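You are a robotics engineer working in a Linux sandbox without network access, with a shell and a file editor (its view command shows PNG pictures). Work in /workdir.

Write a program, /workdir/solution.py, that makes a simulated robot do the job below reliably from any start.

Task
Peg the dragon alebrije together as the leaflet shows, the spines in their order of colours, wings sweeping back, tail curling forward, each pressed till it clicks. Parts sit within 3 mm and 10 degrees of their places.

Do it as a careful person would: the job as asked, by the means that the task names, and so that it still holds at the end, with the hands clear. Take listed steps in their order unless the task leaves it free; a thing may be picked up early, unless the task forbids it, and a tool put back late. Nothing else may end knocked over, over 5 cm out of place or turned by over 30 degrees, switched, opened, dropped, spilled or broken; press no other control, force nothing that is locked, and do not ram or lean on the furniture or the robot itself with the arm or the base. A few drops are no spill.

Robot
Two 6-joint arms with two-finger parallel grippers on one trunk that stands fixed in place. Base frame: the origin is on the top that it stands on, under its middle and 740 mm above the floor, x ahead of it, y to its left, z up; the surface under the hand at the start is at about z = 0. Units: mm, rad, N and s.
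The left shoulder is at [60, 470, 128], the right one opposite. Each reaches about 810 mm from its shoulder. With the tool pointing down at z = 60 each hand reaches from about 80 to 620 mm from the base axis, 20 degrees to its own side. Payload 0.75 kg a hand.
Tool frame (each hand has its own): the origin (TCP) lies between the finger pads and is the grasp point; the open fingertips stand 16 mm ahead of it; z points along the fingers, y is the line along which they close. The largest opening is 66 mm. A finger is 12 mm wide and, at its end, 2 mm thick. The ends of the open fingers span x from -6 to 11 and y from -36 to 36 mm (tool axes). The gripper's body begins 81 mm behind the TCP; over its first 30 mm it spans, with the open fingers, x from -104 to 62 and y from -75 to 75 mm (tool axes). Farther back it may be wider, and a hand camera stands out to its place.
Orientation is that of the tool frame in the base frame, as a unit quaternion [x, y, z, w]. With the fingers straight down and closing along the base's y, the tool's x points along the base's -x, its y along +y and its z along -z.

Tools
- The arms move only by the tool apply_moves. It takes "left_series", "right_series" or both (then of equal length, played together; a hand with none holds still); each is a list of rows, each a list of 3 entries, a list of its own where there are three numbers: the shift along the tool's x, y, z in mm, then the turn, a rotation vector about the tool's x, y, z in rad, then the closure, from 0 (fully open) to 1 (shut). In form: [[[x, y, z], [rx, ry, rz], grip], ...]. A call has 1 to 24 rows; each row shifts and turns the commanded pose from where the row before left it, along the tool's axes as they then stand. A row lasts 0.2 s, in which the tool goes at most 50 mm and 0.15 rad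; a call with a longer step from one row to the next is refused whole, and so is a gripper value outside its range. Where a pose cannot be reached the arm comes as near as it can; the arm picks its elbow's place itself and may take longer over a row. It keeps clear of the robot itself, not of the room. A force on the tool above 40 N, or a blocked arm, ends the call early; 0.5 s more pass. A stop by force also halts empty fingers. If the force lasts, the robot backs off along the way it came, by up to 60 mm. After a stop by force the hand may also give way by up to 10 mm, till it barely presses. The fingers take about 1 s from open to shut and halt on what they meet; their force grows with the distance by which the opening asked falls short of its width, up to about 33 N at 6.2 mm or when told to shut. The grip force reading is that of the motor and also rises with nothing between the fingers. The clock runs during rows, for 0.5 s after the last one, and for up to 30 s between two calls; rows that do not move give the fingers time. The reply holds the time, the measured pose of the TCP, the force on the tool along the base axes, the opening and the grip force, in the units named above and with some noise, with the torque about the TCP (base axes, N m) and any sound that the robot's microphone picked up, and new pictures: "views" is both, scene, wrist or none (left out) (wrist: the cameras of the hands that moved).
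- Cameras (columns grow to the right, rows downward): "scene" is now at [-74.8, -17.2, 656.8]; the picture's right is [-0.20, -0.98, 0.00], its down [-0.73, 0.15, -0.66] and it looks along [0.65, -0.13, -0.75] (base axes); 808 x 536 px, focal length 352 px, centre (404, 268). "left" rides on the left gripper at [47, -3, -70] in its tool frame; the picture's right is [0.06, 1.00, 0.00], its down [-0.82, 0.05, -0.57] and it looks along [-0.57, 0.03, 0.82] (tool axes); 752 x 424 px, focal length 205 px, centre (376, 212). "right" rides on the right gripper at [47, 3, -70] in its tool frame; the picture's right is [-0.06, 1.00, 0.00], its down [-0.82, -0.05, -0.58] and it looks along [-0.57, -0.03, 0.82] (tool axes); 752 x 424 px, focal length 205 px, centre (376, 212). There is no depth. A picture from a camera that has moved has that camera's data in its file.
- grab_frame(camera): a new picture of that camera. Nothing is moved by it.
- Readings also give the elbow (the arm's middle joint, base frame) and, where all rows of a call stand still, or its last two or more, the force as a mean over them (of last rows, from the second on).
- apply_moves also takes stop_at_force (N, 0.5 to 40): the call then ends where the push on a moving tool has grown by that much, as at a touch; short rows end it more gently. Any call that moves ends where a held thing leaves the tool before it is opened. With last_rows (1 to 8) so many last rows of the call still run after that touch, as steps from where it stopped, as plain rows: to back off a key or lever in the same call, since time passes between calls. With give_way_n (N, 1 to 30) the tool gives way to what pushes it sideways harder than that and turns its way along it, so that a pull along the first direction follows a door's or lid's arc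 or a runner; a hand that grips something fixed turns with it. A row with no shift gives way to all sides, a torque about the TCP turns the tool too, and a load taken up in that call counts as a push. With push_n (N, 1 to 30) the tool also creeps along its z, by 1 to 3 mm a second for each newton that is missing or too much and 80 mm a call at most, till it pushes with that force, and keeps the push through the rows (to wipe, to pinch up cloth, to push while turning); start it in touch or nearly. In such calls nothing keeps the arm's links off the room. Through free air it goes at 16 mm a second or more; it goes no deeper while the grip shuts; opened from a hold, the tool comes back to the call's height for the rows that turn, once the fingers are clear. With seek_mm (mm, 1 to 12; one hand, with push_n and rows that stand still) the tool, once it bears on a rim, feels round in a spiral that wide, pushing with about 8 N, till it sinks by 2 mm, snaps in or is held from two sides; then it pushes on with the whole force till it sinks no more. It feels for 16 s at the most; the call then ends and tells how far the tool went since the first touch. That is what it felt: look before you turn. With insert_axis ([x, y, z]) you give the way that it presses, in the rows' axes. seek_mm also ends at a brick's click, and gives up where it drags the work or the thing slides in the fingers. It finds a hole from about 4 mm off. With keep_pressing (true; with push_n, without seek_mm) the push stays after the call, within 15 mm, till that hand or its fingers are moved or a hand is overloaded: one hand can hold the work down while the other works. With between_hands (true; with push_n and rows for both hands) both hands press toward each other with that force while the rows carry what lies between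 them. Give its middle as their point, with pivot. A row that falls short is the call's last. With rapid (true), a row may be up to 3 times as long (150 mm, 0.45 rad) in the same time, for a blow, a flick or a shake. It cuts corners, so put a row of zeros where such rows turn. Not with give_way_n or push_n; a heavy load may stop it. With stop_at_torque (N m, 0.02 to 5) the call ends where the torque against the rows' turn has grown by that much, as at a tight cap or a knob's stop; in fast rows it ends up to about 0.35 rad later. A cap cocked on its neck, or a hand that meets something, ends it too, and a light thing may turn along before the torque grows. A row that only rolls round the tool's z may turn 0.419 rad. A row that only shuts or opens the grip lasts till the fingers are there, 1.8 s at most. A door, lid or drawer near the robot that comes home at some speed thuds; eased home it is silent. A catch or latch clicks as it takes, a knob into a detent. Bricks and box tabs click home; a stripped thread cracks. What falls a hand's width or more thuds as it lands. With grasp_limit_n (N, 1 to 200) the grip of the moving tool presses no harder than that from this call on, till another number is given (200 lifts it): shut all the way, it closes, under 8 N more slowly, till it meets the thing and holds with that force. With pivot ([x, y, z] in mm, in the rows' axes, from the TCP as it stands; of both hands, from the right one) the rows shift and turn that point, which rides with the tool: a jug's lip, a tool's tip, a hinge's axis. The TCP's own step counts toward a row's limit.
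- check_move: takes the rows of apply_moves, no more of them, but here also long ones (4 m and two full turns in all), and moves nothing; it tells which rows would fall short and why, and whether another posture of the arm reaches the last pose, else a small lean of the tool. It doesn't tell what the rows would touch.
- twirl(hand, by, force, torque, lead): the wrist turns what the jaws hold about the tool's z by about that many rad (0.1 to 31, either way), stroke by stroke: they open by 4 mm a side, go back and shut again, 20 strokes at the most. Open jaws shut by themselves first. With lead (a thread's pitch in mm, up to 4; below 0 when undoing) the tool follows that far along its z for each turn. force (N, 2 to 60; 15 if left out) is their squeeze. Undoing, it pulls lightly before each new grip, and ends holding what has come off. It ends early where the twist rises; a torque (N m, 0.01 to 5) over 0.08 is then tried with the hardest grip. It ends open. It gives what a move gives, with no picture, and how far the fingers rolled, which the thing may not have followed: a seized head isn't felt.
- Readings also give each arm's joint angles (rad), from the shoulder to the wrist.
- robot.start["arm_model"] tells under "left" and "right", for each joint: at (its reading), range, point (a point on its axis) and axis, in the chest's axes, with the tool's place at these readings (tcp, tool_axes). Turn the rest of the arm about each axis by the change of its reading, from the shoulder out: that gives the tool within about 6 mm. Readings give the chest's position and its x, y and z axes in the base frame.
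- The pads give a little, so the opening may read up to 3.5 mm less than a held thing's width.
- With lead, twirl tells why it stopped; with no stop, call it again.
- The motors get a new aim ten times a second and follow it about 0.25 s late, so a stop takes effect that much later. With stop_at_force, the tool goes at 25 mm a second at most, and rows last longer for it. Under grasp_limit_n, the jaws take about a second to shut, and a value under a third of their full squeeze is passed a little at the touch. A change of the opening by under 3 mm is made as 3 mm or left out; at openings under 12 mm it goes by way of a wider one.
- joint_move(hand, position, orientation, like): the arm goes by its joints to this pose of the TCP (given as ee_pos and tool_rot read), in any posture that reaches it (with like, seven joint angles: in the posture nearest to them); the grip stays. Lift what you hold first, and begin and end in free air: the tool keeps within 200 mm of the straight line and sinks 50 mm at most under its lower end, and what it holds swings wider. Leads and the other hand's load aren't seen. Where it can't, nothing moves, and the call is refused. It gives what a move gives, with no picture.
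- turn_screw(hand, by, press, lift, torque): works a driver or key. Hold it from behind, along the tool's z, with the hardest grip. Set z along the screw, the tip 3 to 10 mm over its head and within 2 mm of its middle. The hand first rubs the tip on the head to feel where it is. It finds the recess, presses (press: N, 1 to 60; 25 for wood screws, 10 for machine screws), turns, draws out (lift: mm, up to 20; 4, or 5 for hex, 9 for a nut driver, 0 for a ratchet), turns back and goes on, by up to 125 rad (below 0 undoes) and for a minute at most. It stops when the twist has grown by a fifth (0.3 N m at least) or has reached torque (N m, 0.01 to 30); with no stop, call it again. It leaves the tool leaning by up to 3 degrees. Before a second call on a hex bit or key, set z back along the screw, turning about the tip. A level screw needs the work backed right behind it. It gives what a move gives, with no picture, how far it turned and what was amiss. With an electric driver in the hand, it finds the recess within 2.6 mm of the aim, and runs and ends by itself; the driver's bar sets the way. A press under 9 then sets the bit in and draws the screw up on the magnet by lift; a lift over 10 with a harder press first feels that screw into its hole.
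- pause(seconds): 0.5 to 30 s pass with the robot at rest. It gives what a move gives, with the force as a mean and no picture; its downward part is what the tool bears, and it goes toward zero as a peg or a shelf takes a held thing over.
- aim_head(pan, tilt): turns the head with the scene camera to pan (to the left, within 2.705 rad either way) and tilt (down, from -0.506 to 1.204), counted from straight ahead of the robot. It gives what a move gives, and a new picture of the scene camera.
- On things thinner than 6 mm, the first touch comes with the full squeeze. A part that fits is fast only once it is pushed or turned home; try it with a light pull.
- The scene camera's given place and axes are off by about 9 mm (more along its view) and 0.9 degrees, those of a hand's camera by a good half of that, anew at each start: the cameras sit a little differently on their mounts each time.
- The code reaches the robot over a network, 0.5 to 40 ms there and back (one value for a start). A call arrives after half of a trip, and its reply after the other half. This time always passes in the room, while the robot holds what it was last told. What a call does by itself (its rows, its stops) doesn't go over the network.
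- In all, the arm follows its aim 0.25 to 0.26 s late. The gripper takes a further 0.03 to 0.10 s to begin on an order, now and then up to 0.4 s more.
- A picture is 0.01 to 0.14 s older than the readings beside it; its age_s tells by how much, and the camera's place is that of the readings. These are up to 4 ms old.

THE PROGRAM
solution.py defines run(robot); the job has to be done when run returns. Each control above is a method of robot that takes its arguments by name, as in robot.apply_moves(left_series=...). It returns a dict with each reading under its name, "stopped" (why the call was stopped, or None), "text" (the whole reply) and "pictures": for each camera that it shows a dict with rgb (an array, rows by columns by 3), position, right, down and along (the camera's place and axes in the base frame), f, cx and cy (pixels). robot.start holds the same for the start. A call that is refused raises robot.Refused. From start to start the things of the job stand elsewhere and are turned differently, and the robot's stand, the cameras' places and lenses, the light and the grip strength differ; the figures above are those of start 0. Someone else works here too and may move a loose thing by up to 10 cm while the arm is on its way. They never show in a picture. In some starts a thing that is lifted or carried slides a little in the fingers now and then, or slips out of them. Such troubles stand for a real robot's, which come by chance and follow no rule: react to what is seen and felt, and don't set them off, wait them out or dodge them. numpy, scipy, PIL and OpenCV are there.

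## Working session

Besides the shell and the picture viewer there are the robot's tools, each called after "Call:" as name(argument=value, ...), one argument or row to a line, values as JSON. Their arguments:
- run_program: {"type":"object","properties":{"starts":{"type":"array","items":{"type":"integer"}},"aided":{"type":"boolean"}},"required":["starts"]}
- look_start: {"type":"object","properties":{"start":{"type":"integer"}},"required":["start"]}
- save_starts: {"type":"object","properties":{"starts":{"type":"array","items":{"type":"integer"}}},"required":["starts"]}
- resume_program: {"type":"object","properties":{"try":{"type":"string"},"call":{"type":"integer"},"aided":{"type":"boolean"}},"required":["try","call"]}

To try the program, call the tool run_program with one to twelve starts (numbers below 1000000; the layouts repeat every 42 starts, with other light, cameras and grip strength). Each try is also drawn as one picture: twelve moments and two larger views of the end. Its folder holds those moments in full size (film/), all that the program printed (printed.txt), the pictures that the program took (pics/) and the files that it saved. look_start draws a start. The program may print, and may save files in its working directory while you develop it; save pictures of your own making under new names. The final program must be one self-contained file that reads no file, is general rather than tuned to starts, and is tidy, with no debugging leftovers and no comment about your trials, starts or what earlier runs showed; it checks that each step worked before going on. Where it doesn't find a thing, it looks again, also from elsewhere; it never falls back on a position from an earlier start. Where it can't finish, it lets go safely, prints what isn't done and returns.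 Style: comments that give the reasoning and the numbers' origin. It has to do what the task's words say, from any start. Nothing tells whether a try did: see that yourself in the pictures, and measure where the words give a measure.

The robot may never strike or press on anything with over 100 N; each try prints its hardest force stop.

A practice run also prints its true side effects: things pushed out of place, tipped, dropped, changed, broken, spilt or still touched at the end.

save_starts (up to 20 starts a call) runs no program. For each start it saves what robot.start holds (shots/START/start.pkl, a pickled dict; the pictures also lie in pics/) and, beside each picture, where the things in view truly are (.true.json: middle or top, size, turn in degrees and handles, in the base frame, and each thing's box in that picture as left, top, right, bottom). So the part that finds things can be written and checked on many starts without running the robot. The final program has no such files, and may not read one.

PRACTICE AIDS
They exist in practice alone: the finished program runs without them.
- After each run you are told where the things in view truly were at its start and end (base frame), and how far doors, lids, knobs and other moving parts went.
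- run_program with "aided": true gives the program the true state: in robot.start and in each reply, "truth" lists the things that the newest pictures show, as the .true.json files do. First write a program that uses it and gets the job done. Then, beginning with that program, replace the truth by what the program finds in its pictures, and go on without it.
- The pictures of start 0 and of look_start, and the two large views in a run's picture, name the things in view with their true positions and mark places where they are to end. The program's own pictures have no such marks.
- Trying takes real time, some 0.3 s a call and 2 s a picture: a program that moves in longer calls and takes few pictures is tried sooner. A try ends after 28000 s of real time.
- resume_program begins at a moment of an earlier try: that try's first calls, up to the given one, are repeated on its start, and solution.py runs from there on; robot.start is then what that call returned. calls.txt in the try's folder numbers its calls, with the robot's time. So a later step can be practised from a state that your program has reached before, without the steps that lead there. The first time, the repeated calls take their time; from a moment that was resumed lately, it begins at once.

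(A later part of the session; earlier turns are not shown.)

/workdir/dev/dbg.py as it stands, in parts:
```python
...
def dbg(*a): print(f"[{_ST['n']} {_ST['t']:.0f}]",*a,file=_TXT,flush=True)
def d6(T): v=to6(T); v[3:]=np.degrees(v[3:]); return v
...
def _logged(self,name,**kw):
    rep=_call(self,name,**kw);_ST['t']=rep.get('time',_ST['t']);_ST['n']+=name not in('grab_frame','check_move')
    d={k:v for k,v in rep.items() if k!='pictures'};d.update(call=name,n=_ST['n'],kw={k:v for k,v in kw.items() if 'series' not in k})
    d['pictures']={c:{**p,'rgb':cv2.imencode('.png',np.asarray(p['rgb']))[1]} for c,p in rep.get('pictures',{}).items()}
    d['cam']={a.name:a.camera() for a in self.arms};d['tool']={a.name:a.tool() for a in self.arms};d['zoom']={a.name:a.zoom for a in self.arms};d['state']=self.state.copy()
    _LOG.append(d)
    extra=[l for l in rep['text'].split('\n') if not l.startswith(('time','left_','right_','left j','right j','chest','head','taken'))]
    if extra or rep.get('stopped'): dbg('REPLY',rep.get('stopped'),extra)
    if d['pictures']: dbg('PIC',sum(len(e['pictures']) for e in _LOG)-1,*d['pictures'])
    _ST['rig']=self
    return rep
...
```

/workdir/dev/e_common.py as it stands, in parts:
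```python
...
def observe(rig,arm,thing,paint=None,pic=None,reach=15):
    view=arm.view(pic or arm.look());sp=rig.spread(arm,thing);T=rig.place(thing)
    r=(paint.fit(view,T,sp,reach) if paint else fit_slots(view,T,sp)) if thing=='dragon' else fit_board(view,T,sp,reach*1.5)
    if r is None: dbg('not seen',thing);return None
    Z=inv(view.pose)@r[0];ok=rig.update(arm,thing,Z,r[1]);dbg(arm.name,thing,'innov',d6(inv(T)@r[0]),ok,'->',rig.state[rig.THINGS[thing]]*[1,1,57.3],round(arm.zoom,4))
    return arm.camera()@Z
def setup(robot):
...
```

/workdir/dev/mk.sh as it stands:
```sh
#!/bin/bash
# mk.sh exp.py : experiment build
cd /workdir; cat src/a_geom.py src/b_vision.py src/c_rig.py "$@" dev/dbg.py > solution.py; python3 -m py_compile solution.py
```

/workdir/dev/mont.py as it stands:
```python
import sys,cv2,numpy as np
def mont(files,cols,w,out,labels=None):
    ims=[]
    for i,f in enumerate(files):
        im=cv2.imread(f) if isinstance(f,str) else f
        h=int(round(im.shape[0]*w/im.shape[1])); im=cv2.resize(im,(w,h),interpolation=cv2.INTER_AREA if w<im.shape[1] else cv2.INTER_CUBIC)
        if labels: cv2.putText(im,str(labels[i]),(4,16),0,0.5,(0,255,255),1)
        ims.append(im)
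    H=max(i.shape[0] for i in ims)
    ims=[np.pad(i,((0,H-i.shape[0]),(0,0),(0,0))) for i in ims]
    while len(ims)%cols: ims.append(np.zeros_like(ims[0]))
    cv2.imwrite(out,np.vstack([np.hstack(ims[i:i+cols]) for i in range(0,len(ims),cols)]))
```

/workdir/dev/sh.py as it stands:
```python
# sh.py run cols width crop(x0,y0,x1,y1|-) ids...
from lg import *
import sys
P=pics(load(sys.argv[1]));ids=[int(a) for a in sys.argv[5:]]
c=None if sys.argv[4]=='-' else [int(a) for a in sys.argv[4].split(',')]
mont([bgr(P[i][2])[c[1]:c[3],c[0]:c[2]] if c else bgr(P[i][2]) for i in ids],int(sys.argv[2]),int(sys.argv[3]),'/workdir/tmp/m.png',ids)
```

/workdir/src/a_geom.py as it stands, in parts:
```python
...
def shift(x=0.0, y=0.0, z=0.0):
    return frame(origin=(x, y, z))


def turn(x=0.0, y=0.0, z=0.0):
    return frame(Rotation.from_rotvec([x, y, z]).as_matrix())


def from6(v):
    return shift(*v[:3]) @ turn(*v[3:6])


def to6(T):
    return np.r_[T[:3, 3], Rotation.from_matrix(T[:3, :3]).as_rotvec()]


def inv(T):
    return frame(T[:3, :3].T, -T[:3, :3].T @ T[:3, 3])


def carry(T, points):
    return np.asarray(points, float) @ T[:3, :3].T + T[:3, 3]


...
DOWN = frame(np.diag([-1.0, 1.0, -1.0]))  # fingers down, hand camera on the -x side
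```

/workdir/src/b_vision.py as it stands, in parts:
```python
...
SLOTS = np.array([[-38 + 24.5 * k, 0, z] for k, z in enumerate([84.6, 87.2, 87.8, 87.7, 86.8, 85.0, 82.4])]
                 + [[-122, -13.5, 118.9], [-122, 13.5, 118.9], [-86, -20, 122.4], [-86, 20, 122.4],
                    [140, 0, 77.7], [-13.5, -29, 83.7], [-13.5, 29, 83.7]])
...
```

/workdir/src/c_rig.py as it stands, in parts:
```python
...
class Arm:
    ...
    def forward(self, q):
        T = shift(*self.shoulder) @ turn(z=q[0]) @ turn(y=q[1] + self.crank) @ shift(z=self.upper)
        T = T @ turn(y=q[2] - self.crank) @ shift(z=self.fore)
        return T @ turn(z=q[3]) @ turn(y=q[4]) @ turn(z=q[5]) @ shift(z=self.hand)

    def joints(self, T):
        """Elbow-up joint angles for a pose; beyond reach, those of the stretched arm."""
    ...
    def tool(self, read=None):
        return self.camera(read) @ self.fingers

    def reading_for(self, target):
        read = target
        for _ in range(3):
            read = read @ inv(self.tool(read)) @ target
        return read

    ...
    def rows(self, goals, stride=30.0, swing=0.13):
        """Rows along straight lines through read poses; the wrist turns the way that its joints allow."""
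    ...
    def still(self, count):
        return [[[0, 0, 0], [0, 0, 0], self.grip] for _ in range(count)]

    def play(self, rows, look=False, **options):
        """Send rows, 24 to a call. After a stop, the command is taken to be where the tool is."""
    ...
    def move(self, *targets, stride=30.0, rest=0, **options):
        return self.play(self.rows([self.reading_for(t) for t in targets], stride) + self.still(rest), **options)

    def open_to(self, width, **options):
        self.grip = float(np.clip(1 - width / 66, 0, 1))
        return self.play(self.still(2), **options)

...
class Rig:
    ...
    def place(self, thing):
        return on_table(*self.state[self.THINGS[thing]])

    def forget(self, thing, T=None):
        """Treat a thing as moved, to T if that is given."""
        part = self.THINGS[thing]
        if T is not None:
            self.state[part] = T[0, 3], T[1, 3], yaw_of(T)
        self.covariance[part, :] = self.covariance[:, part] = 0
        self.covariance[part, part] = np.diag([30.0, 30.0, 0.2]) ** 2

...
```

View /workdir/start0/pics/000_scene.png

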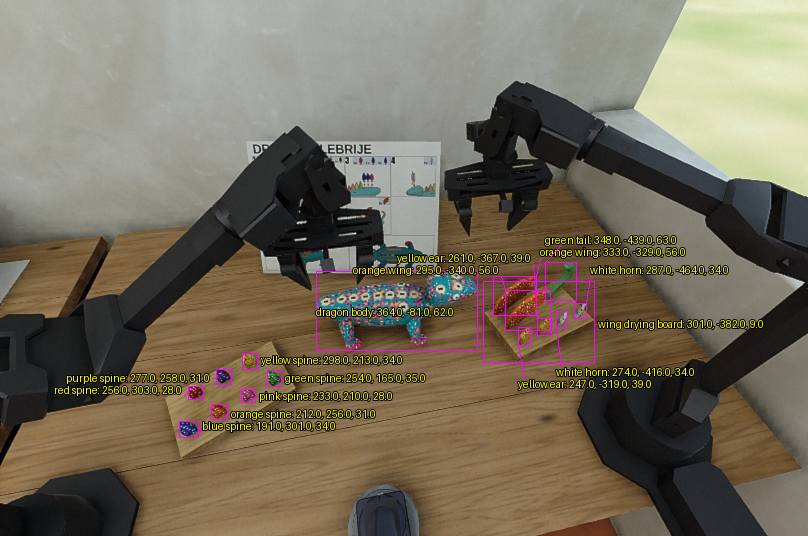

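```bash
cd /workdir; tail -40 runs/009_start6/dbg.txt; cat shots/6/pics/000_scene.true.json | head -c 3000; cat dev/tab.py; cat dev/lg.py
```

```text
[6 10] PIC 1 left
[6 10] left dragon innov [-7.97 -1.87  5.01 -0.34 -0.39  0.13] True -> [297.89  50.55 103.17] 1.0005
[9 16] PIC 2 left
[9 16] left left board innov [-4.86 -0.69 -1.07  0.09  0.1  -0.19] True -> [315.07 354.75 -87.17] 1.0004
[11 20] PIC 3 left
[11 20] left left board innov [ 1.08 -1.12 -0.07 -0.02  0.06 -0.06] True -> [314.46 353.49 -87.04] 1.0009
[13 23] PIC 4 left
[13 23] left left board innov [-0.29 -1.02 -0.11 -0.07  0.07  0.03] True -> [314.11 353.37 -86.99] 1.0002
[13 23] fingers [-11.56   3.92   5.14  -0.38  -0.27  -0.04] cal [-0.23  0.09  0.09  1.61 -0.07 -1.96] [ 3.03 -0.53 -2.26 -0.28 -0.53 -0.11]
[14 27] REPLY None ['right hand out of reach, approached as far as the arm can: row 13 (row 13: the arm is stretched; short by 13.0 mm and 0.0 rad)']
[15 27] PIC 5 right
[15 27] right dragon innov [ 6.23 -4.28  5.36 -0.49 -1.61 -0.57] True -> [296.95  50.34 103.28] 1.0007
[17 30] PIC 6 right
[17 30] right dragon innov [ 1.39  1.78  1.14  0.02 -0.2   0.22] True -> [295.03  49.05 103.2 ] 1.0008
[20 36] PIC 7 right
[20 36] right right board innov [ 0.1  -0.46 -1.82 -0.06 -0.13 -0.21] True -> [ 161.57 -281.84  -55.22] 1.0008
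[22 40] PIC 8 right
[22 40] right right board innov [-0.82 -2.31  0.15  0.   -0.   -0.06] True -> [ 160.08 -283.07  -55.22] 1.001
[24 43] PIC 9 right
[24 43] right right board innov [-3.67 -0.64  0.87 -0.1   0.41 -0.27] True -> [ 157.95 -283.39  -55.  ] 1.0006
[24 43] fingers [-2.36 -1.22 -1.82  0.27 -0.18 -0.01] cal [-0.14  0.41 -0.16 -0.28  1.28 -1.15] [ 2.73  0.58 -0.86  0.57 -0.31 -0.04]
[28 52] PIC 10 left
[28 52] left left board innov [-0.33 -0.38 -0.16  0.02  0.04 -0.1 ] True -> [313.43 350.81 -86.81] 1.0013
[29 53]   settle  [-0.92  0.6  -2.83] [ 0.33  0.25 -0.07] [ 1.4 -0.9  3.5]
[30 54]   settle  [-0.2   0.22 -0.13] [ 0.34  0.24 -0.06] [ 0.7 -0.7  3.7]
[31 54] PIC 11 left
[31 54] left left board innov [ 0.01 -0.17 -0.01 -0.02 -0.04 -0.04] True -> [313.41 350.84 -86.83] 1.0015
[32 55] at [-0.11 -0.05 -0.44 -0.22 -0.33  0.03]
[33 56] closed 6.8 [0.37 0.4  4.04]
[34 57] PIC 12 left
[34 57] not seen left board
[34 57] Traceback (most recent call last):
  File "solution.py", line 681, in run
    try: _run(robot)
         ~~~~^^^^^^^
  File "solution.py", line 640, in run
    L.open_to(0);dbg('closed',L.opening,L.force);B=observe(rig,L,'left board');held=inv(L.tool())@B@shift(25,-30,18);dbg('held',d6(held@G))
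                                                                                    ~~~~~~~~~~~~~^~
ValueError: matmul: Input operand 1 does not have enough dimensions (has 0, gufunc core with signature (n?,k),(k,m?)->(n?,m?) requires 1)

{"time_s": 0.0, "things": [{"name": "dragon body", "centre": [296.0, 48.0, 62.0], "size": [321.0, 141.0, 124.0], "yaw": 103.0, "tilt": 0, "foot_top_z": [0.0, 124.0], "box": [324, 206, 484, 287]}, {"name": "red spine", "centre": [341.0, 402.0, 28.0], "size": [21.0, 8.0, 48.0], "yaw": -87.0, "tilt": 0, "foot_top_z": [4.0, 52.0], "box": [244, 209, 256, 221]}, {"name": "orange spine", "centre": [283.0, 374.0, 31.0], "size": [21.0, 8.0, 54.0], "yaw": -87.0, "tilt": 0, "foot_top_z": [4.0, 58.0], "box": [247, 230, 260, 243]}, {"name": "yellow spine", "centre": [347.0, 302.0, 34.0], "size": [21.0, 8.0, 59.0], "yaw": -87.0, "tilt": 0, "foot_top_z": [4.0, 63.0], "box": [287, 208, 299, 223]}, {"name": "green spine", "centre": [288.0, 274.0, 35.0], "size": [21.0, 8.0, 61.0], "yaw": -87.0, "tilt": 0, "foot_top_z": [4.0, 65.0], "box": [293, 231, 304, 245]}, {"name": "blue spine", "centre": [280.0, 424.0, 34.0], "size": [21.0, 8.0, 59.0], "yaw": -87.0, "tilt": 0, "foot_top_z": [4.0, 63.0], "box": [223, 228, 237, 242]}, {"name": "purple spine", "centre": [344.0, 352.0, 31.0], "size": [21.0, 8.0, 54.0], "yaw": -87.0, "tilt": 0, "foot_top_z": [4.0, 58.0], "box": [266, 208, 277, 222]}, {"name": "pink spine", "centre": [285.0, 324.0, 28.0], "size": [21.0, 8.0, 48.0], "yaw": -87.0, "tilt": 0, "foot_top_z": [4.0, 52.0], "box": [271, 233, 282, 244]}, {"name": "white horn", "centre": [147.0, -324.0, 34.0], "size": [12.0, 12.0, 60.0], "yaw": -55.0, "tilt": 0, "foot_top_z": [4.0, 64.0], "box": [584, 326, 601, 337]}, {"name": "yellow ear", "centre": [91.0, -242.0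, 39.0], "size": [26.0, 7.0, 70.0], "yaw": -55.0, "tilt": 0, "foot_top_z": [4.0, 74.0], "box": [543, 350, 561, 362]}, {"name": "orange wing", "centre": [142.0, -246.0, 56.0], "size": [89.0, 7.0, 106.0], "yaw": -55.0, "tilt": 4, "foot_top_z": [0.0, 112.0], "box": [528, 305, 584, 344]}, {"name": "white horn", "centre": [176.0, -365.0, 34.0], "size": [12.0, 12.0, 60.0], "yaw": -55.0, "tilt": 0, "foot_top_z": [4.0, 64.0], "box": [603, 313, 621, 325]}, {"name": "yellow ear", "centre": [119.0, -283.0, 39.0], "size": [26.0, 7.0, 70.0], "yaw": -55.0, "tilt": 0, "foot_top_z": [4.0, 74.0], "box": [564, 336, 583, 349]}, {"name": "orange wing", "centre": [175.0, -223.0, 56.0], "size": [89.0, 7.0, 106.0], "yaw": -55.0, "tilt": 4, "foot_top_z": [0.0, 112.0], "box": [515, 287, 569, 326]}, {"name": "green tail", "centre": [225.0, -322.0, 63.0], "size": [47.0, 12.0, 118.0], "yaw": -55.0, "tilt": 3, "foot_top_z": [2.0, 123.0], "box": [570, 270, 613, 304]}, {"name": "spine drying board", "centre": [314.0, 351.0, 9.0], "size": [200.0, 120.0, 18.0], "yaw": -87.0, "tilt": 0, "foot_top_z": [0.0, 18.0], "box": [218, 208, 320, 260]}]}import json,glob,pickle
def truth(s):
    T={}
    for c in ['scene','left','right']:
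        for t in json.load(open(f'/workdir/shots/{s}/pics/000_{c}.true.json'))['things']:
            T[(t['name'],tuple(t['centre']))]=t
    return list(T.values())
if __name__=='__main__':
  names=set()
  for s in range(60):
    T=truth(s); o=f'{s:2d} '
    for t in T: names.add((t['name'],tuple(t['size'])))
    for n in ['dragon body','spine drying board','wing drying board']:
        x=[t for t in T if t['name']==n]
        o+= (f"{n[:5]} {x[0]['centre'][0]:5.0f} {x[0]['centre'][1]:5.0f} {x[0]['yaw']:4.0f} {x[0]['size'][0]:.0f}x{x[0]['size'][1]:.0f}x{x[0]['size'][2]:.0f}| " if x else ' '*32+'| ')
    print(o,len(T))
  for n in sorted(names): print(n)
import pickle,numpy as np,cv2,glob
from mont import mont
np.set_printoptions(precision=2,suppress=True,linewidth=200)
def load(r): return pickle.load(open(glob.glob(f'/workdir/runs/{r}*/log.pkl')[0],'rb'))
class Pic(dict):
    def __getitem__(s,k):
        v=dict.__getitem__(s,k)
        return cv2.imdecode(v,1) if k=='rgb' and v.ndim<3 else v
def pics(L): return [(d,c,Pic(p)) for d in L for c,p in d['pictures'].items()]
def bgr(p): return np.ascontiguousarray(p['rgb'][:,:,::-1])
```

```bash
cd /workdir; python3 - <<'E'
s=open('dev/e1.py').read()
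s=s.replace("B=observe(rig,L,'left board');held=","held=")
open('dev/e1.py','w').write(s)
s=open('dev/e_common.py').read()
s=s.replace("if r is None: dbg('not seen',thing);return None","if r is None: dbg('not seen',thing);return T")
open('dev/e_common.py','w').write(s)
E
dev/mk.sh dev/e_common.py dev/e1.py
```

```text
(no output)
```

Call:
run_program(
  starts=[6],
  aided=true,
)

```text
start 6: the program ran to its end; ended at 115 s after 90 calls; force stops 0; side effects: none; picture: runs/010_start6/film.png
truly, at the start (base frame, mm): dragon body middle [296.0, 48.0, 62.0], turned 103.0 degrees; red spine middle [341.0, 402.0, 28.0], turned -87.0 degrees; orange spine middle [283.0, 374.0, 31.0], turned -87.0 degrees; yellow spine middle [347.0, 302.0, 34.0], turned -87.0 degrees; green spine middle [288.0, 274.0, 35.0], turned -87.0 degrees; blue spine middle [280.0, 424.0, 34.0], turned -87.0 degrees; purple spine middle [344.0, 352.0, 31.0], turned -87.0 degrees; pink spine middle [285.0, 324.0, 28.0], turned -87.0 degrees; white horn middle [147.0, -324.0, 34.0], turned -55.0 degrees; yellow ear middle [91.0, -242.0, 39.0], turned -55.0 degrees; orange wing middle [142.0, -246.0, 56.0], turned -55.0 degrees; white horn middle [176.0, -365.0, 34.0], turned -55.0 degrees; yellow ear middle [119.0, -283.0, 39.0], turned -55.0 degrees; orange wing middle [175.0, -223.0, 56.0], turned -55.0 degrees; green tail middle [225.0, -322.0, 63.0], turned -55.0 degrees; spine drying board middle [314.0, 351.0, 9.0], turned -87.0 degrees
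truly, at the end (base frame, mm): dragon body middle [296.0, 48.0, 62.0], turned 103.0 degrees; red spine middle [342.0, 404.0, 28.0], turned -88.0 degrees; orange spine middle [283.0, 377.0, 31.0], turned -88.0 degrees; yellow spine middle [346.0, 305.0, 34.0], turned -88.0 degrees; green spine middle [287.0, 277.0, 35.0], turned -88.0 degrees; blue spine middle [281.0, 427.0, 34.0], turned -88.0 degrees; purple spine middle [344.0, 354.0, 31.0], turned -88.0 degrees; pink spine middle [262.0, 128.0, 88.0], turned -15.0 degrees; white horn middle [147.0, -324.0, 34.0], turned -55.0 degrees; yellow ear middle [91.0, -242.0, 39.0], turned -55.0 degrees; orange wing middle [142.0, -246.0, 56.0], turned -55.0 degrees; white horn middle [176.0, -365.0, 34.0], turned -55.0 degrees; yellow ear middle [119.0, -283.0, 39.0], turned -55.0 degrees; orange wing middle [175.0, -223.0, 56.0], turned -55.0 degrees; green tail middle [225.0, -322.0, 63.0], turned -55.0 degrees; wing drying board middle [162.0, -284.0, 9.0], turned -55.0 degrees
```

```bash
cd /workdir; sed -n '/closed/,$p' runs/010_start6/dbg.txt
```

```text
[37 59] closed 6.8 [ 1.43 -1.52  4.54]
[37 59] held [ 2.83 -2.35  4.01  0.21  0.06  0.06]
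[38 60] lift [286.08 319.54  46.19] [-1.3  1.7 -3.3] 6.8
[39 60] lift [284.64 320.48  46.91] [ 0.2 -0.4 -6.5] 6.8
[40 61] lift [284.   321.12  50.52] [ 1.4  0.4 -7.6] 6.8
[41 62] lift [284.14 321.05  54.73] [ 0.1  0.  -6.2] 6.8
[42 63] lift [284.26 320.87  58.42] [ 0.9 -0.3 -6.4] 6.8
[43 63] lift [284.11 321.21  62.42] [ 0.4  0.  -7.1] 6.8
[44 64] lift [283.93 321.94  66.32] [-0.2 -0.6 -6.3] 6.8
[45 65] lift [284.07 322.07  70.21] [-0.6  0.4 -6.4] 6.8
[46 66] PIC 12 left
[46 66] not seen left board
[50 74] PIC 13 right
[52 77] PIC 14 right
[54 80] PIC 15 right
[55 81] PIC 16 left
[55 81] held in [   5.35   -2.43   28.      0.09 -179.94   -0.33]
[58 86] PIC 17 left
[58 86] left dragon innov [-0.93 -1.21 -0.04 -0.05  0.2  -0.04] True -> [293.54  48.3  103.37] 1.0001
[59 87]   settle  [ 0.04  1.04 -6.6 ] [-0.06  0.45  0.11] [ 0.2 -2.2  3.7]
[60 88]   settle  [-0.7   0.43  0.53] [0.11 0.29 0.21] [ 0.6 -1.   4.4]
[61 88]   settle  [-0.03 -0.12  2.01] [0.04 0.2  0.15] [ 2.2 -1.6  3.4]
[62 89]   settle  [ 0.39 -0.73  2.08] [-0.11  0.03  0.06] [-2.4  3.3 -0.7]
[63 90]   settle  [ 0.72 -2.04  2.02] [-0.42 -0.16 -0.11] [-4.1  5.  -3.5]
[64 91]   settle  [ 0.06 -0.66 -1.26] [-0.35 -0.06 -0.2 ] [-5.3  7.6 -2. ]
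[66 92] PIC 18 left
[66 92] left dragon innov [-0.69 -0.53  0.14 -0.05  0.16  0.09] True -> [293.54  48.33 103.35] 1.0007
[66 92] tip [-0.71  0.73  9.16] [-2.35  2.56  0.81] 6.8
[67 94] tip [-2.24 -1.03  8.88] [ 0.  -1.2  4.3] 6.8
[68 94] tip [-0.13 -0.32  5.24] [ 1.7 -2.9  2.4] 6.8
[70 96] PIC 19 left
[70 96] left dragon innov [-0.07 -0.36 -0.08 -0.01  0.11  0.05] True -> [293.5   48.37 103.34] 1.0009
[70 96] tip [ 0.1  -0.65  3.23] [ 2.06 -2.19  3.46] 6.8
[71 97] tip [ 0.25 -0.9   1.53] [ 2.6 -2.9  4.5] 6.8
[72 98] tip [-0.78 -0.59  0.48] [ 2.  -1.   9.6] 6.8
[74 100] PIC 20 left
[74 100] left dragon innov [-0.43 -0.07 -0.2  -0.04  0.09 -0.11] True -> [293.47  48.41 103.33] 1.0015
[74 100] tip [-0.44 -0.51  0.51] [ 3.32 -3.15 12.7 ] 6.8
[75 101] tip [-0.73 -0.61  0.47] [ 1.9 -1.4 16.4] 6.8
[76 102] tip [-0.87 -0.59  0.39] [ 1.8 -2.1 18.1] 6.8
[78 103] PIC 21 left
[78 103] left dragon innov [-0.3  -0.18 -0.22 -0.05  0.07 -0.06] True -> [293.44  48.44 103.32] 1.0019
[78 103] tip [-1.36 -0.61  0.26] [ 1.88 -1.71 19.56] 6.8
[79 105] tip [-1.65 -0.62  0.07] [ 2.8 -2.8 24.7] 6.8
[80 106] tip [-2.5  -0.37 -0.51] [ 3.9 -5.4 25.4] 6.8
[82 107] PIC 22 left
[82 107] left dragon innov [-0.11 -0.4   0.02 -0.08  0.05  0.03] True -> [293.42  48.46 103.31] 1.0021
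[82 107] tip [-3.22 -0.54 -1.43] [ 4.13 -5.65 27.37] 6.8
[83 108] tip [-3.87 -0.6  -2.25] [ 0.5 -1.3 26.8] 6.8
[84 109] tip [-4.93 -0.48 -2.89] [ 0.4 -1.9 27.2] 6.8
[86 111] PIC 23 left
[86 111] left dragon innov [-0.15  0.   -0.21 -0.06  0.03 -0.03] True -> [293.39  48.48 103.32] 1.0025
[86 111] tip [-6.63 -0.82 -4.11] [ 2.3  -3.91 28.07] 6.8
[90 115] PIC 24 left
[90 115] left dragon innov [-0.15 -0.06  0.22  0.03  0.05  0.11] True -> [293.38  48.47 103.32] 1.0024
```

View /workdir/runs/010_start6/film.png

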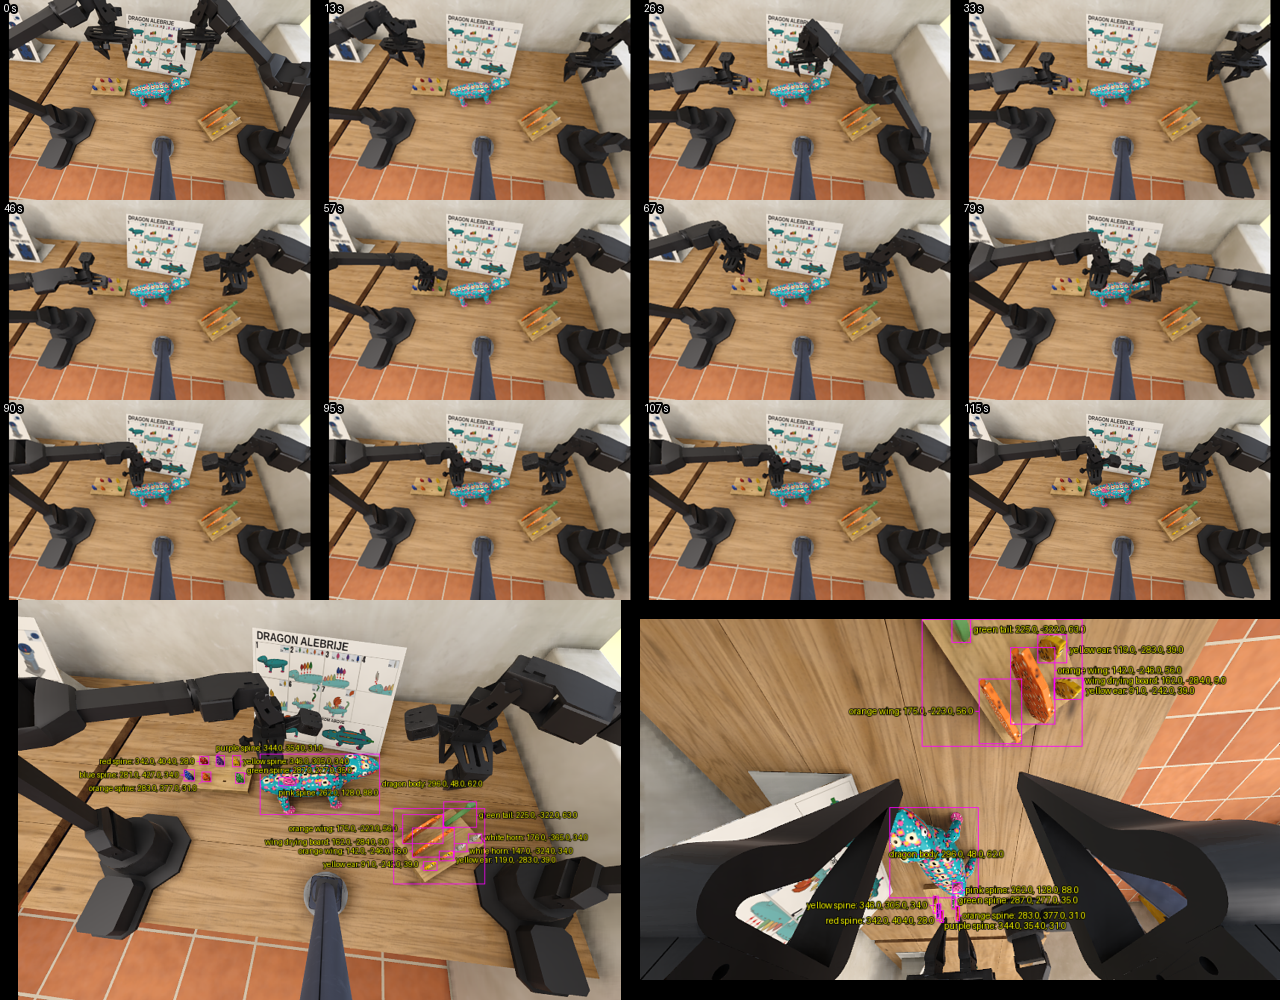

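```bash
cd /workdir; sed -n '/PIC 9/,/closed/p' runs/010_start6/dbg.txt; cd dev; python3 sh.py 010 3 600 - 11 12 13 14 15 16 18 20 23
```

```text
[24 42] PIC 9 right
[24 42] right right board innov [-3.38 -0.23  0.6  -0.07  0.34 -0.31] True -> [ 157.93 -283.03  -54.99] 1.0006
[24 42] fingers [-2.36 -1.23 -1.82  0.27 -0.18 -0.02] cal [-0.05  0.38 -0.25 -0.31  1.36 -1.08] [ 2.91  0.48 -0.18  0.57 -0.32 -0.05]
[28 51] PIC 10 left
[28 51] left left board innov [-0.69 -0.32 -0.22  0.05  0.02  0.02] True -> [313.17 350.46 -86.66] 0.9986
[29 52]   settle  [-0.84  0.88 -4.22] [ 0.46  0.24 -0.26] [0.6 0.5 4. ]
[30 53]   settle  [-0.41  0.61  0.07] [ 0.47  0.23 -0.24] [1.6 1.2 5.3]
[31 54]   settle  [ 0.44 -0.38  1.34] [0.15 0.23 0.25] [-1.4  1.5  0.9]
[32 54]   settle  [ 2.   -1.31  1.71] [-0.18 -0.26  0.08] [-4.8  3.4 -0.3]
[33 55]   settle  [ 0.5  -0.41  0.51] [-0.26 -0.33  0.08] [-4.8  3.7 -2.3]
[34 56]   settle  [ 0.39 -0.19  0.4 ] [-0.34 -0.25 -0.01] [-2.9  3.2 -1.5]
[35 57] PIC 11 left
[35 57] left left board innov [ 0.11 -0.07 -0.13  0.01 -0.09 -0.15] True -> [313.01 350.49 -86.67] 0.9992
[36 58] at [-2.38  3.27 -4.73 -0.3   0.02 -0.14]
[37 59] closed 6.8 [ 1.43 -1.52  4.54]
```

View /workdir/tmp/m.png

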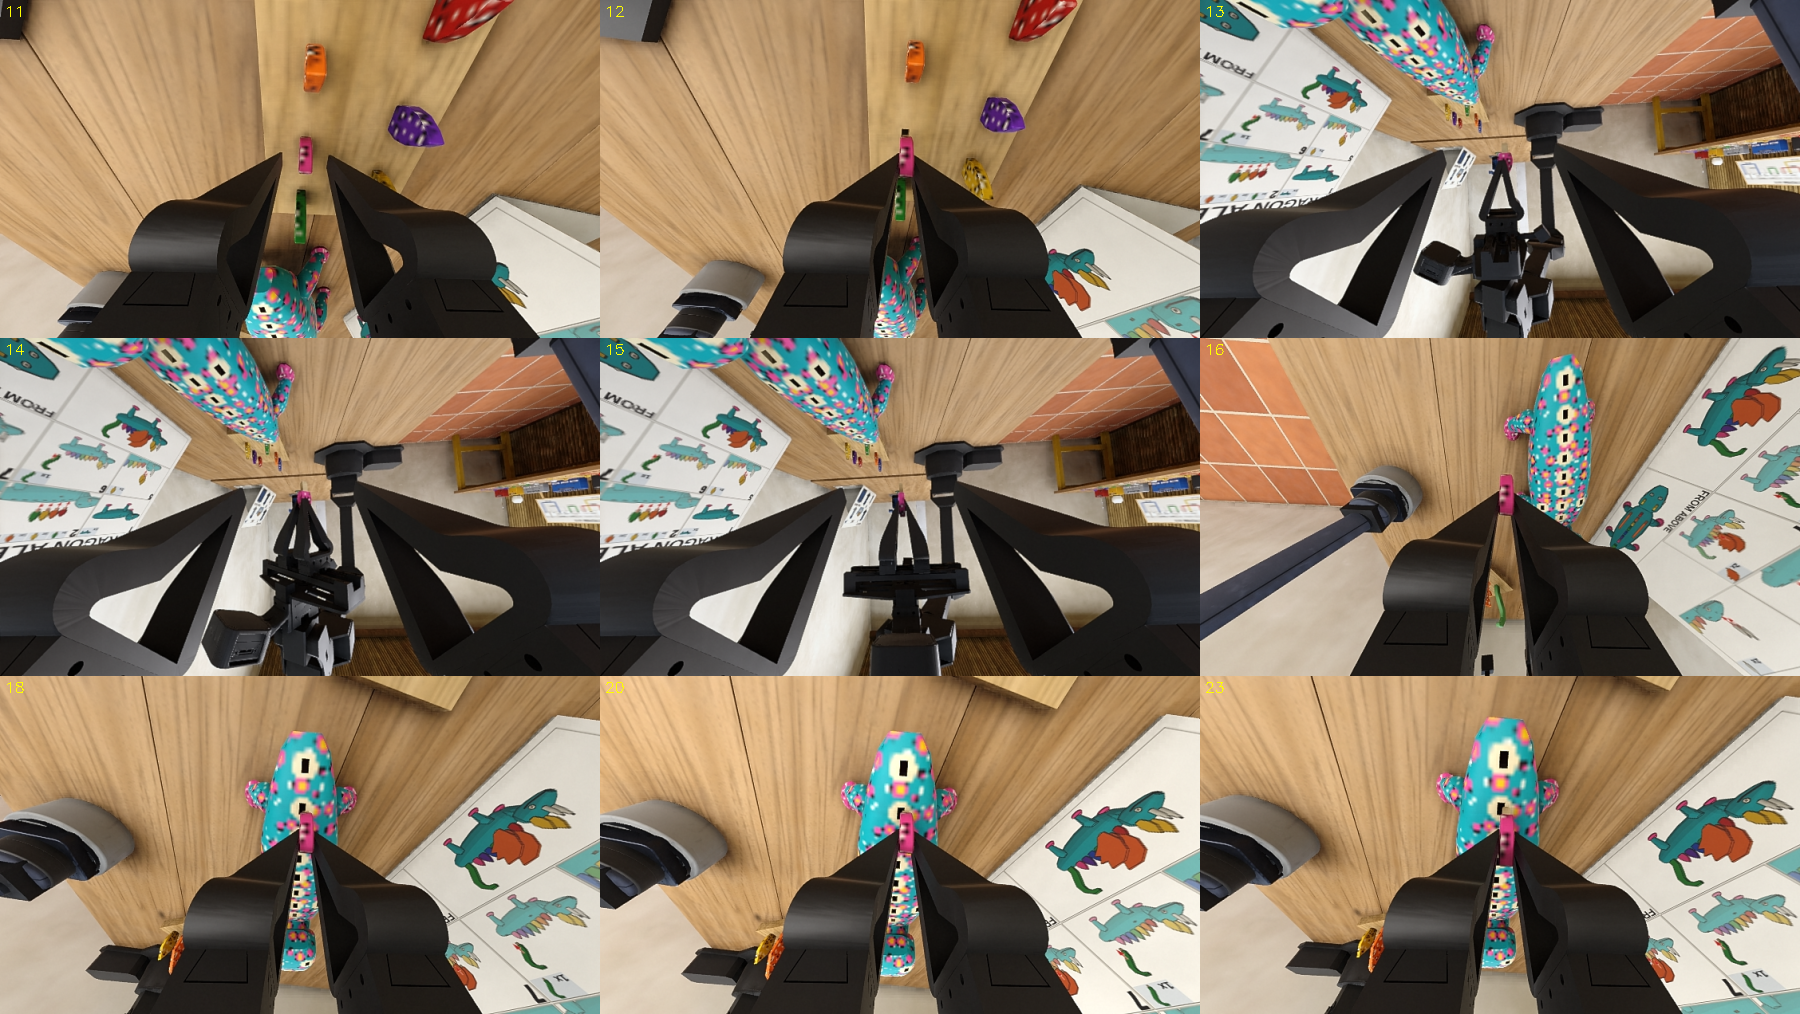

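```bash
cd /workdir; python3 - <<'E'
s=open('dev/dbg.py').read()
s=s.replace("d['state']=self.state.copy()","d['state']=self.state.copy();d['cmd0']={a.name:a.command.copy() for a in self.arms};d['rows']={k:v for k,v in kw.items() if 'series' in k}")
open('dev/dbg.py','w').write(s)
E
cat >> dev/e_common.py <<'E'
WIDTH=np.array([5,22,16,7,9,8])*1e-3
def track(arm,q0,hint=None):
    q=arm.joints(arm.read);lag=arm.joints(arm.command)-q;mv=q-q0 if hint is None else hint
    if not hasattr(arm,'hi'): arm.hi=lag+WIDTH/2;arm.lo=lag-WIDTH/2
    up=mv>0.001;dn=mv<-0.001
    arm.hi=np.where(up,lag,np.where(dn,lag+WIDTH,np.maximum(arm.hi,lag)))
    arm.lo=np.where(dn,lag,np.where(up,lag-WIDTH,np.minimum(arm.lo,lag)))
def goto(arm,*targets,**kw):
    a=arm.reading_for(targets[-2]) if len(targets)>1 else arm.command
    b=arm.reading_for(targets[-1]);d=to6(inv(b)@a)
    hint=arm.joints(b)-arm.joints(b@from6(d*min(1,30/(np.linalg.norm(d[:3])+1e-9))))
    r=arm.move(*targets,**kw);track(arm,None,hint);return r
def nudge(arm,target,point=(0,0,0),**kw):
    q=arm.joints(arm.read);lag=arm.joints(arm.command)-q
    want=arm.joints(arm.reading_for(target))-q
    new=np.where(want>0.0007,want+arm.hi,np.where(want<-0.0007,want+arm.lo,lag))
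    goal=arm.forward(q+new)@inv(arm.forward(arm.joints(arm.command)))@arm.command
    r=arm.play(arm.rows([goal]),**kw);track(arm,q)
    dbg('   nudge want',want*1e3,'got',(arm.joints(arm.read)-q)*1e3,'lag',(arm.joints(arm.command)-arm.joints(arm.read))*1e3)
    return r
def settle(arm,target,point=(0,0,0),tol=0.4,n=6):
    for k in range(n):
        nudge(arm,target,point)
        e=carry(inv(target),carry(arm.tool(),point))-point
        dbg('  settle',e,d6(inv(target)@arm.tool())[3:],arm.force)
        if np.linalg.norm(e[:2])<tol and abs(e[2])<2.5*tol: break
E
cat > dev/e2.py <<'E'
def pick(rig,L,xy,G):
    B=rig.place('left board');L.open_to(30);part=B@shift(*xy,18)
    goto(L,shift(z=130)@part@G,part@shift(z=50)@G,rest=1);B=observe(rig,L,'left board');part=B@shift(*xy,18)
    settle(L,part@shift(z=15)@G,tol=1);settle(L,part@G)
    held=inv(L.tool())@part;L.open_to(0);dbg('closed',L.opening,L.force,d6(held@G),d6(inv(part@G)@L.tool()))
    held=inv(G)@shift(*(to6(G@held)[:3]*[1,0,1]))
    T=L.tool()
    for h in(6,12,20): nudge(L,shift(z=h)@T);dbg('lift',d6(inv(T)@L.tool()),L.force)
    L.move(shift(z=140)@T);return held
def run(robot):
    rig,paint=setup(robot);L,R=rig.arms
    R.move(shift(230,-200,230)@turn(z=np.pi/2)@DOWN)
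    G=shift(z=20)@DOWN@shift(-2.5,0,0);flip=turn(z=np.pi)
    for slot,xy,off,mode in((6,(25,-30),(0,0),'step'),(4,(0,30),(2,2),'seek'),(2,(-75,-30),(1,1),'push')):
        held=pick(rig,L,xy,G);D=rig.place('dragon');tip=carry(held,[0,0,-14])
        tgt=lambda h:D@shift(*SLOTS[slot])@shift(*off,h)@flip@inv(held)
        goto(L,tgt(90),tgt(45),rest=1);D=observe(rig,L,'dragon',paint)
        settle(L,tgt(25),tip,tol=1);D=observe(rig,L,'dragon',paint);settle(L,tgt(17),tip)
        def rep(): dbg('tip',carry(inv(D@shift(*SLOTS[slot])),carry(L.tool(),tip)),L.force,L.opening)
        rep()
        if mode=='step':
            for h in(14,12,10,7,4): nudge(L,tgt(h));rep()
            for k in range(9):
                r=L.play(L.rows([shift(0,0,-2.5)@L.command]));rep()
                if 'click' in r['text'] or L.force[2]>30: break
        if mode=='seek': L.play(L.still(4),push_n=20,seek_mm=4);rep()
        if mode=='push':
            for k in range(2): L.play(L.still(12),push_n=10+10*k);rep()
        D=observe(rig,L,'dragon',paint);L.open_to(30);rep();L.move(shift(z=80)@L.tool());observe(rig,L,'dragon',paint)
    # press on the head
    L.move(shift(230,300,250)@DOWN);D=rig.place('dragon');R.open_to(0)
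    T=D@shift(-122,0,120+16)@DOWN
    goto(R,shift(z=80)@T,shift(z=12)@T,rest=1);observe(rig,R,'dragon',paint)
    for k in range(7): R.play(R.rows([shift(0,0,-3)@R.command])+R.still(3));dbg('head',d6(inv(T)@R.tool())[:3],R.force)
    observe(rig,R,'dragon',paint);R.move(shift(z=80)@T);R.move(shift(230,-250,250)@turn(z=np.pi/2)@DOWN)
    # drag by the tail end
    L.open_to(66);G=shift(138,0,62)@flip@DOWN
    goto(L,shift(z=130)@D@G,shift(z=60)@D@G,rest=1);D=observe(rig,L,'dragon',paint)
    settle(L,shift(z=25)@D@G,tol=1);settle(L,D@G,tol=1);L.open_to(0);dbg('dragon grip',L.opening,L.force);D=observe(rig,L,'dragon',paint)
    H=inv(D)@L.tool();nudge(L,shift(z=1)@D@H)
    lag=inv(L.reading_for(L.tool()))@L.command
    for k in range(1,5):
        Dk=shift(-70*k/4,-10*k/4)@D@turn(z=np.radians(12*k))
        L.play(L.rows([L.reading_for(Dk@H)@lag],stride=6,swing=0.04));rig.forget('dragon',L.tool()@inv(H));E=observe(rig,L,'dragon',paint);dbg('drag',d6(inv(Dk)@E),d6(inv(H)@inv(E)@L.tool()),L.force,L.opening)
    L.open_to(66);L.move(shift(z=100)@L.tool());observe(rig,L,'dragon',paint)
E
dev/mk.sh dev/e_common.py dev/e2.py
```

```text
(no output)
```

Call:
run_program(
  starts=[6],
  aided=true,
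)

```text
start 6: the program ran to its end; ended at 245 s after 182 calls; force stops 0; side effects: none; picture: runs/011_start6/film.png
truly, at the start (base frame, mm): dragon body middle [296.0, 48.0, 62.0], turned 103.0 degrees; red spine middle [341.0, 402.0, 28.0], turned -87.0 degrees; orange spine middle [283.0, 374.0, 31.0], turned -87.0 degrees; yellow spine middle [347.0, 302.0, 34.0], turned -87.0 degrees; green spine middle [288.0, 274.0, 35.0], turned -87.0 degrees; blue spine middle [280.0, 424.0, 34.0], turned -87.0 degrees; purple spine middle [344.0, 352.0, 31.0], turned -87.0 degrees; pink spine middle [285.0, 324.0, 28.0], turned -87.0 degrees; white horn middle [147.0, -324.0, 34.0], turned -55.0 degrees; yellow ear middle [91.0, -242.0, 39.0], turned -55.0 degrees; orange wing middle [142.0, -246.0, 56.0], turned -55.0 degrees; white horn middle [176.0, -365.0, 34.0], turned -55.0 degrees; yellow ear middle [119.0, -283.0, 39.0], turned -55.0 degrees; orange wing middle [175.0, -223.0, 56.0], turned -55.0 degrees; green tail middle [225.0, -322.0, 63.0], turned -55.0 degrees; spine drying board middle [314.0, 351.0, 9.0], turned -87.0 degrees
truly, at the end (base frame, mm): dragon body middle [233.0, 45.0, 62.0], turned 150.0 degrees; red spine middle [341.0, 403.0, 28.0], turned -86.0 degrees; orange spine middle [283.0, 374.0, 31.0], turned -86.0 degrees; yellow spine middle [348.0, 304.0, 34.0], turned -86.0 degrees; green spine middle [290.0, 275.0, 35.0], turned -86.0 degrees; blue spine middle [257.0, 23.0, 95.0], turned 141.0 degrees; purple spine middle [160.0, 12.0, 4.0], turned 73.0 degrees; pink spine middle [137.0, 99.0, 95.0], turned -28.0 degrees; white horn middle [147.0, -324.0, 34.0], turned -55.0 degrees; yellow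 ear middle [91.0, -242.0, 39.0], turned -55.0 degrees; orange wing middle [142.0, -246.0, 56.0], turned -55.0 degrees; white horn middle [176.0, -365.0, 34.0], turned -55.0 degrees; yellow ear middle [119.0, -283.0, 39.0], turned -55.0 degrees; orange wing middle [175.0, -223.0, 56.0], turned -55.0 degrees; green tail middle [225.0, -322.0, 63.0], turned -55.0 degrees; wing drying board middle [162.0, -284.0, 9.0], turned -55.0 degrees
```

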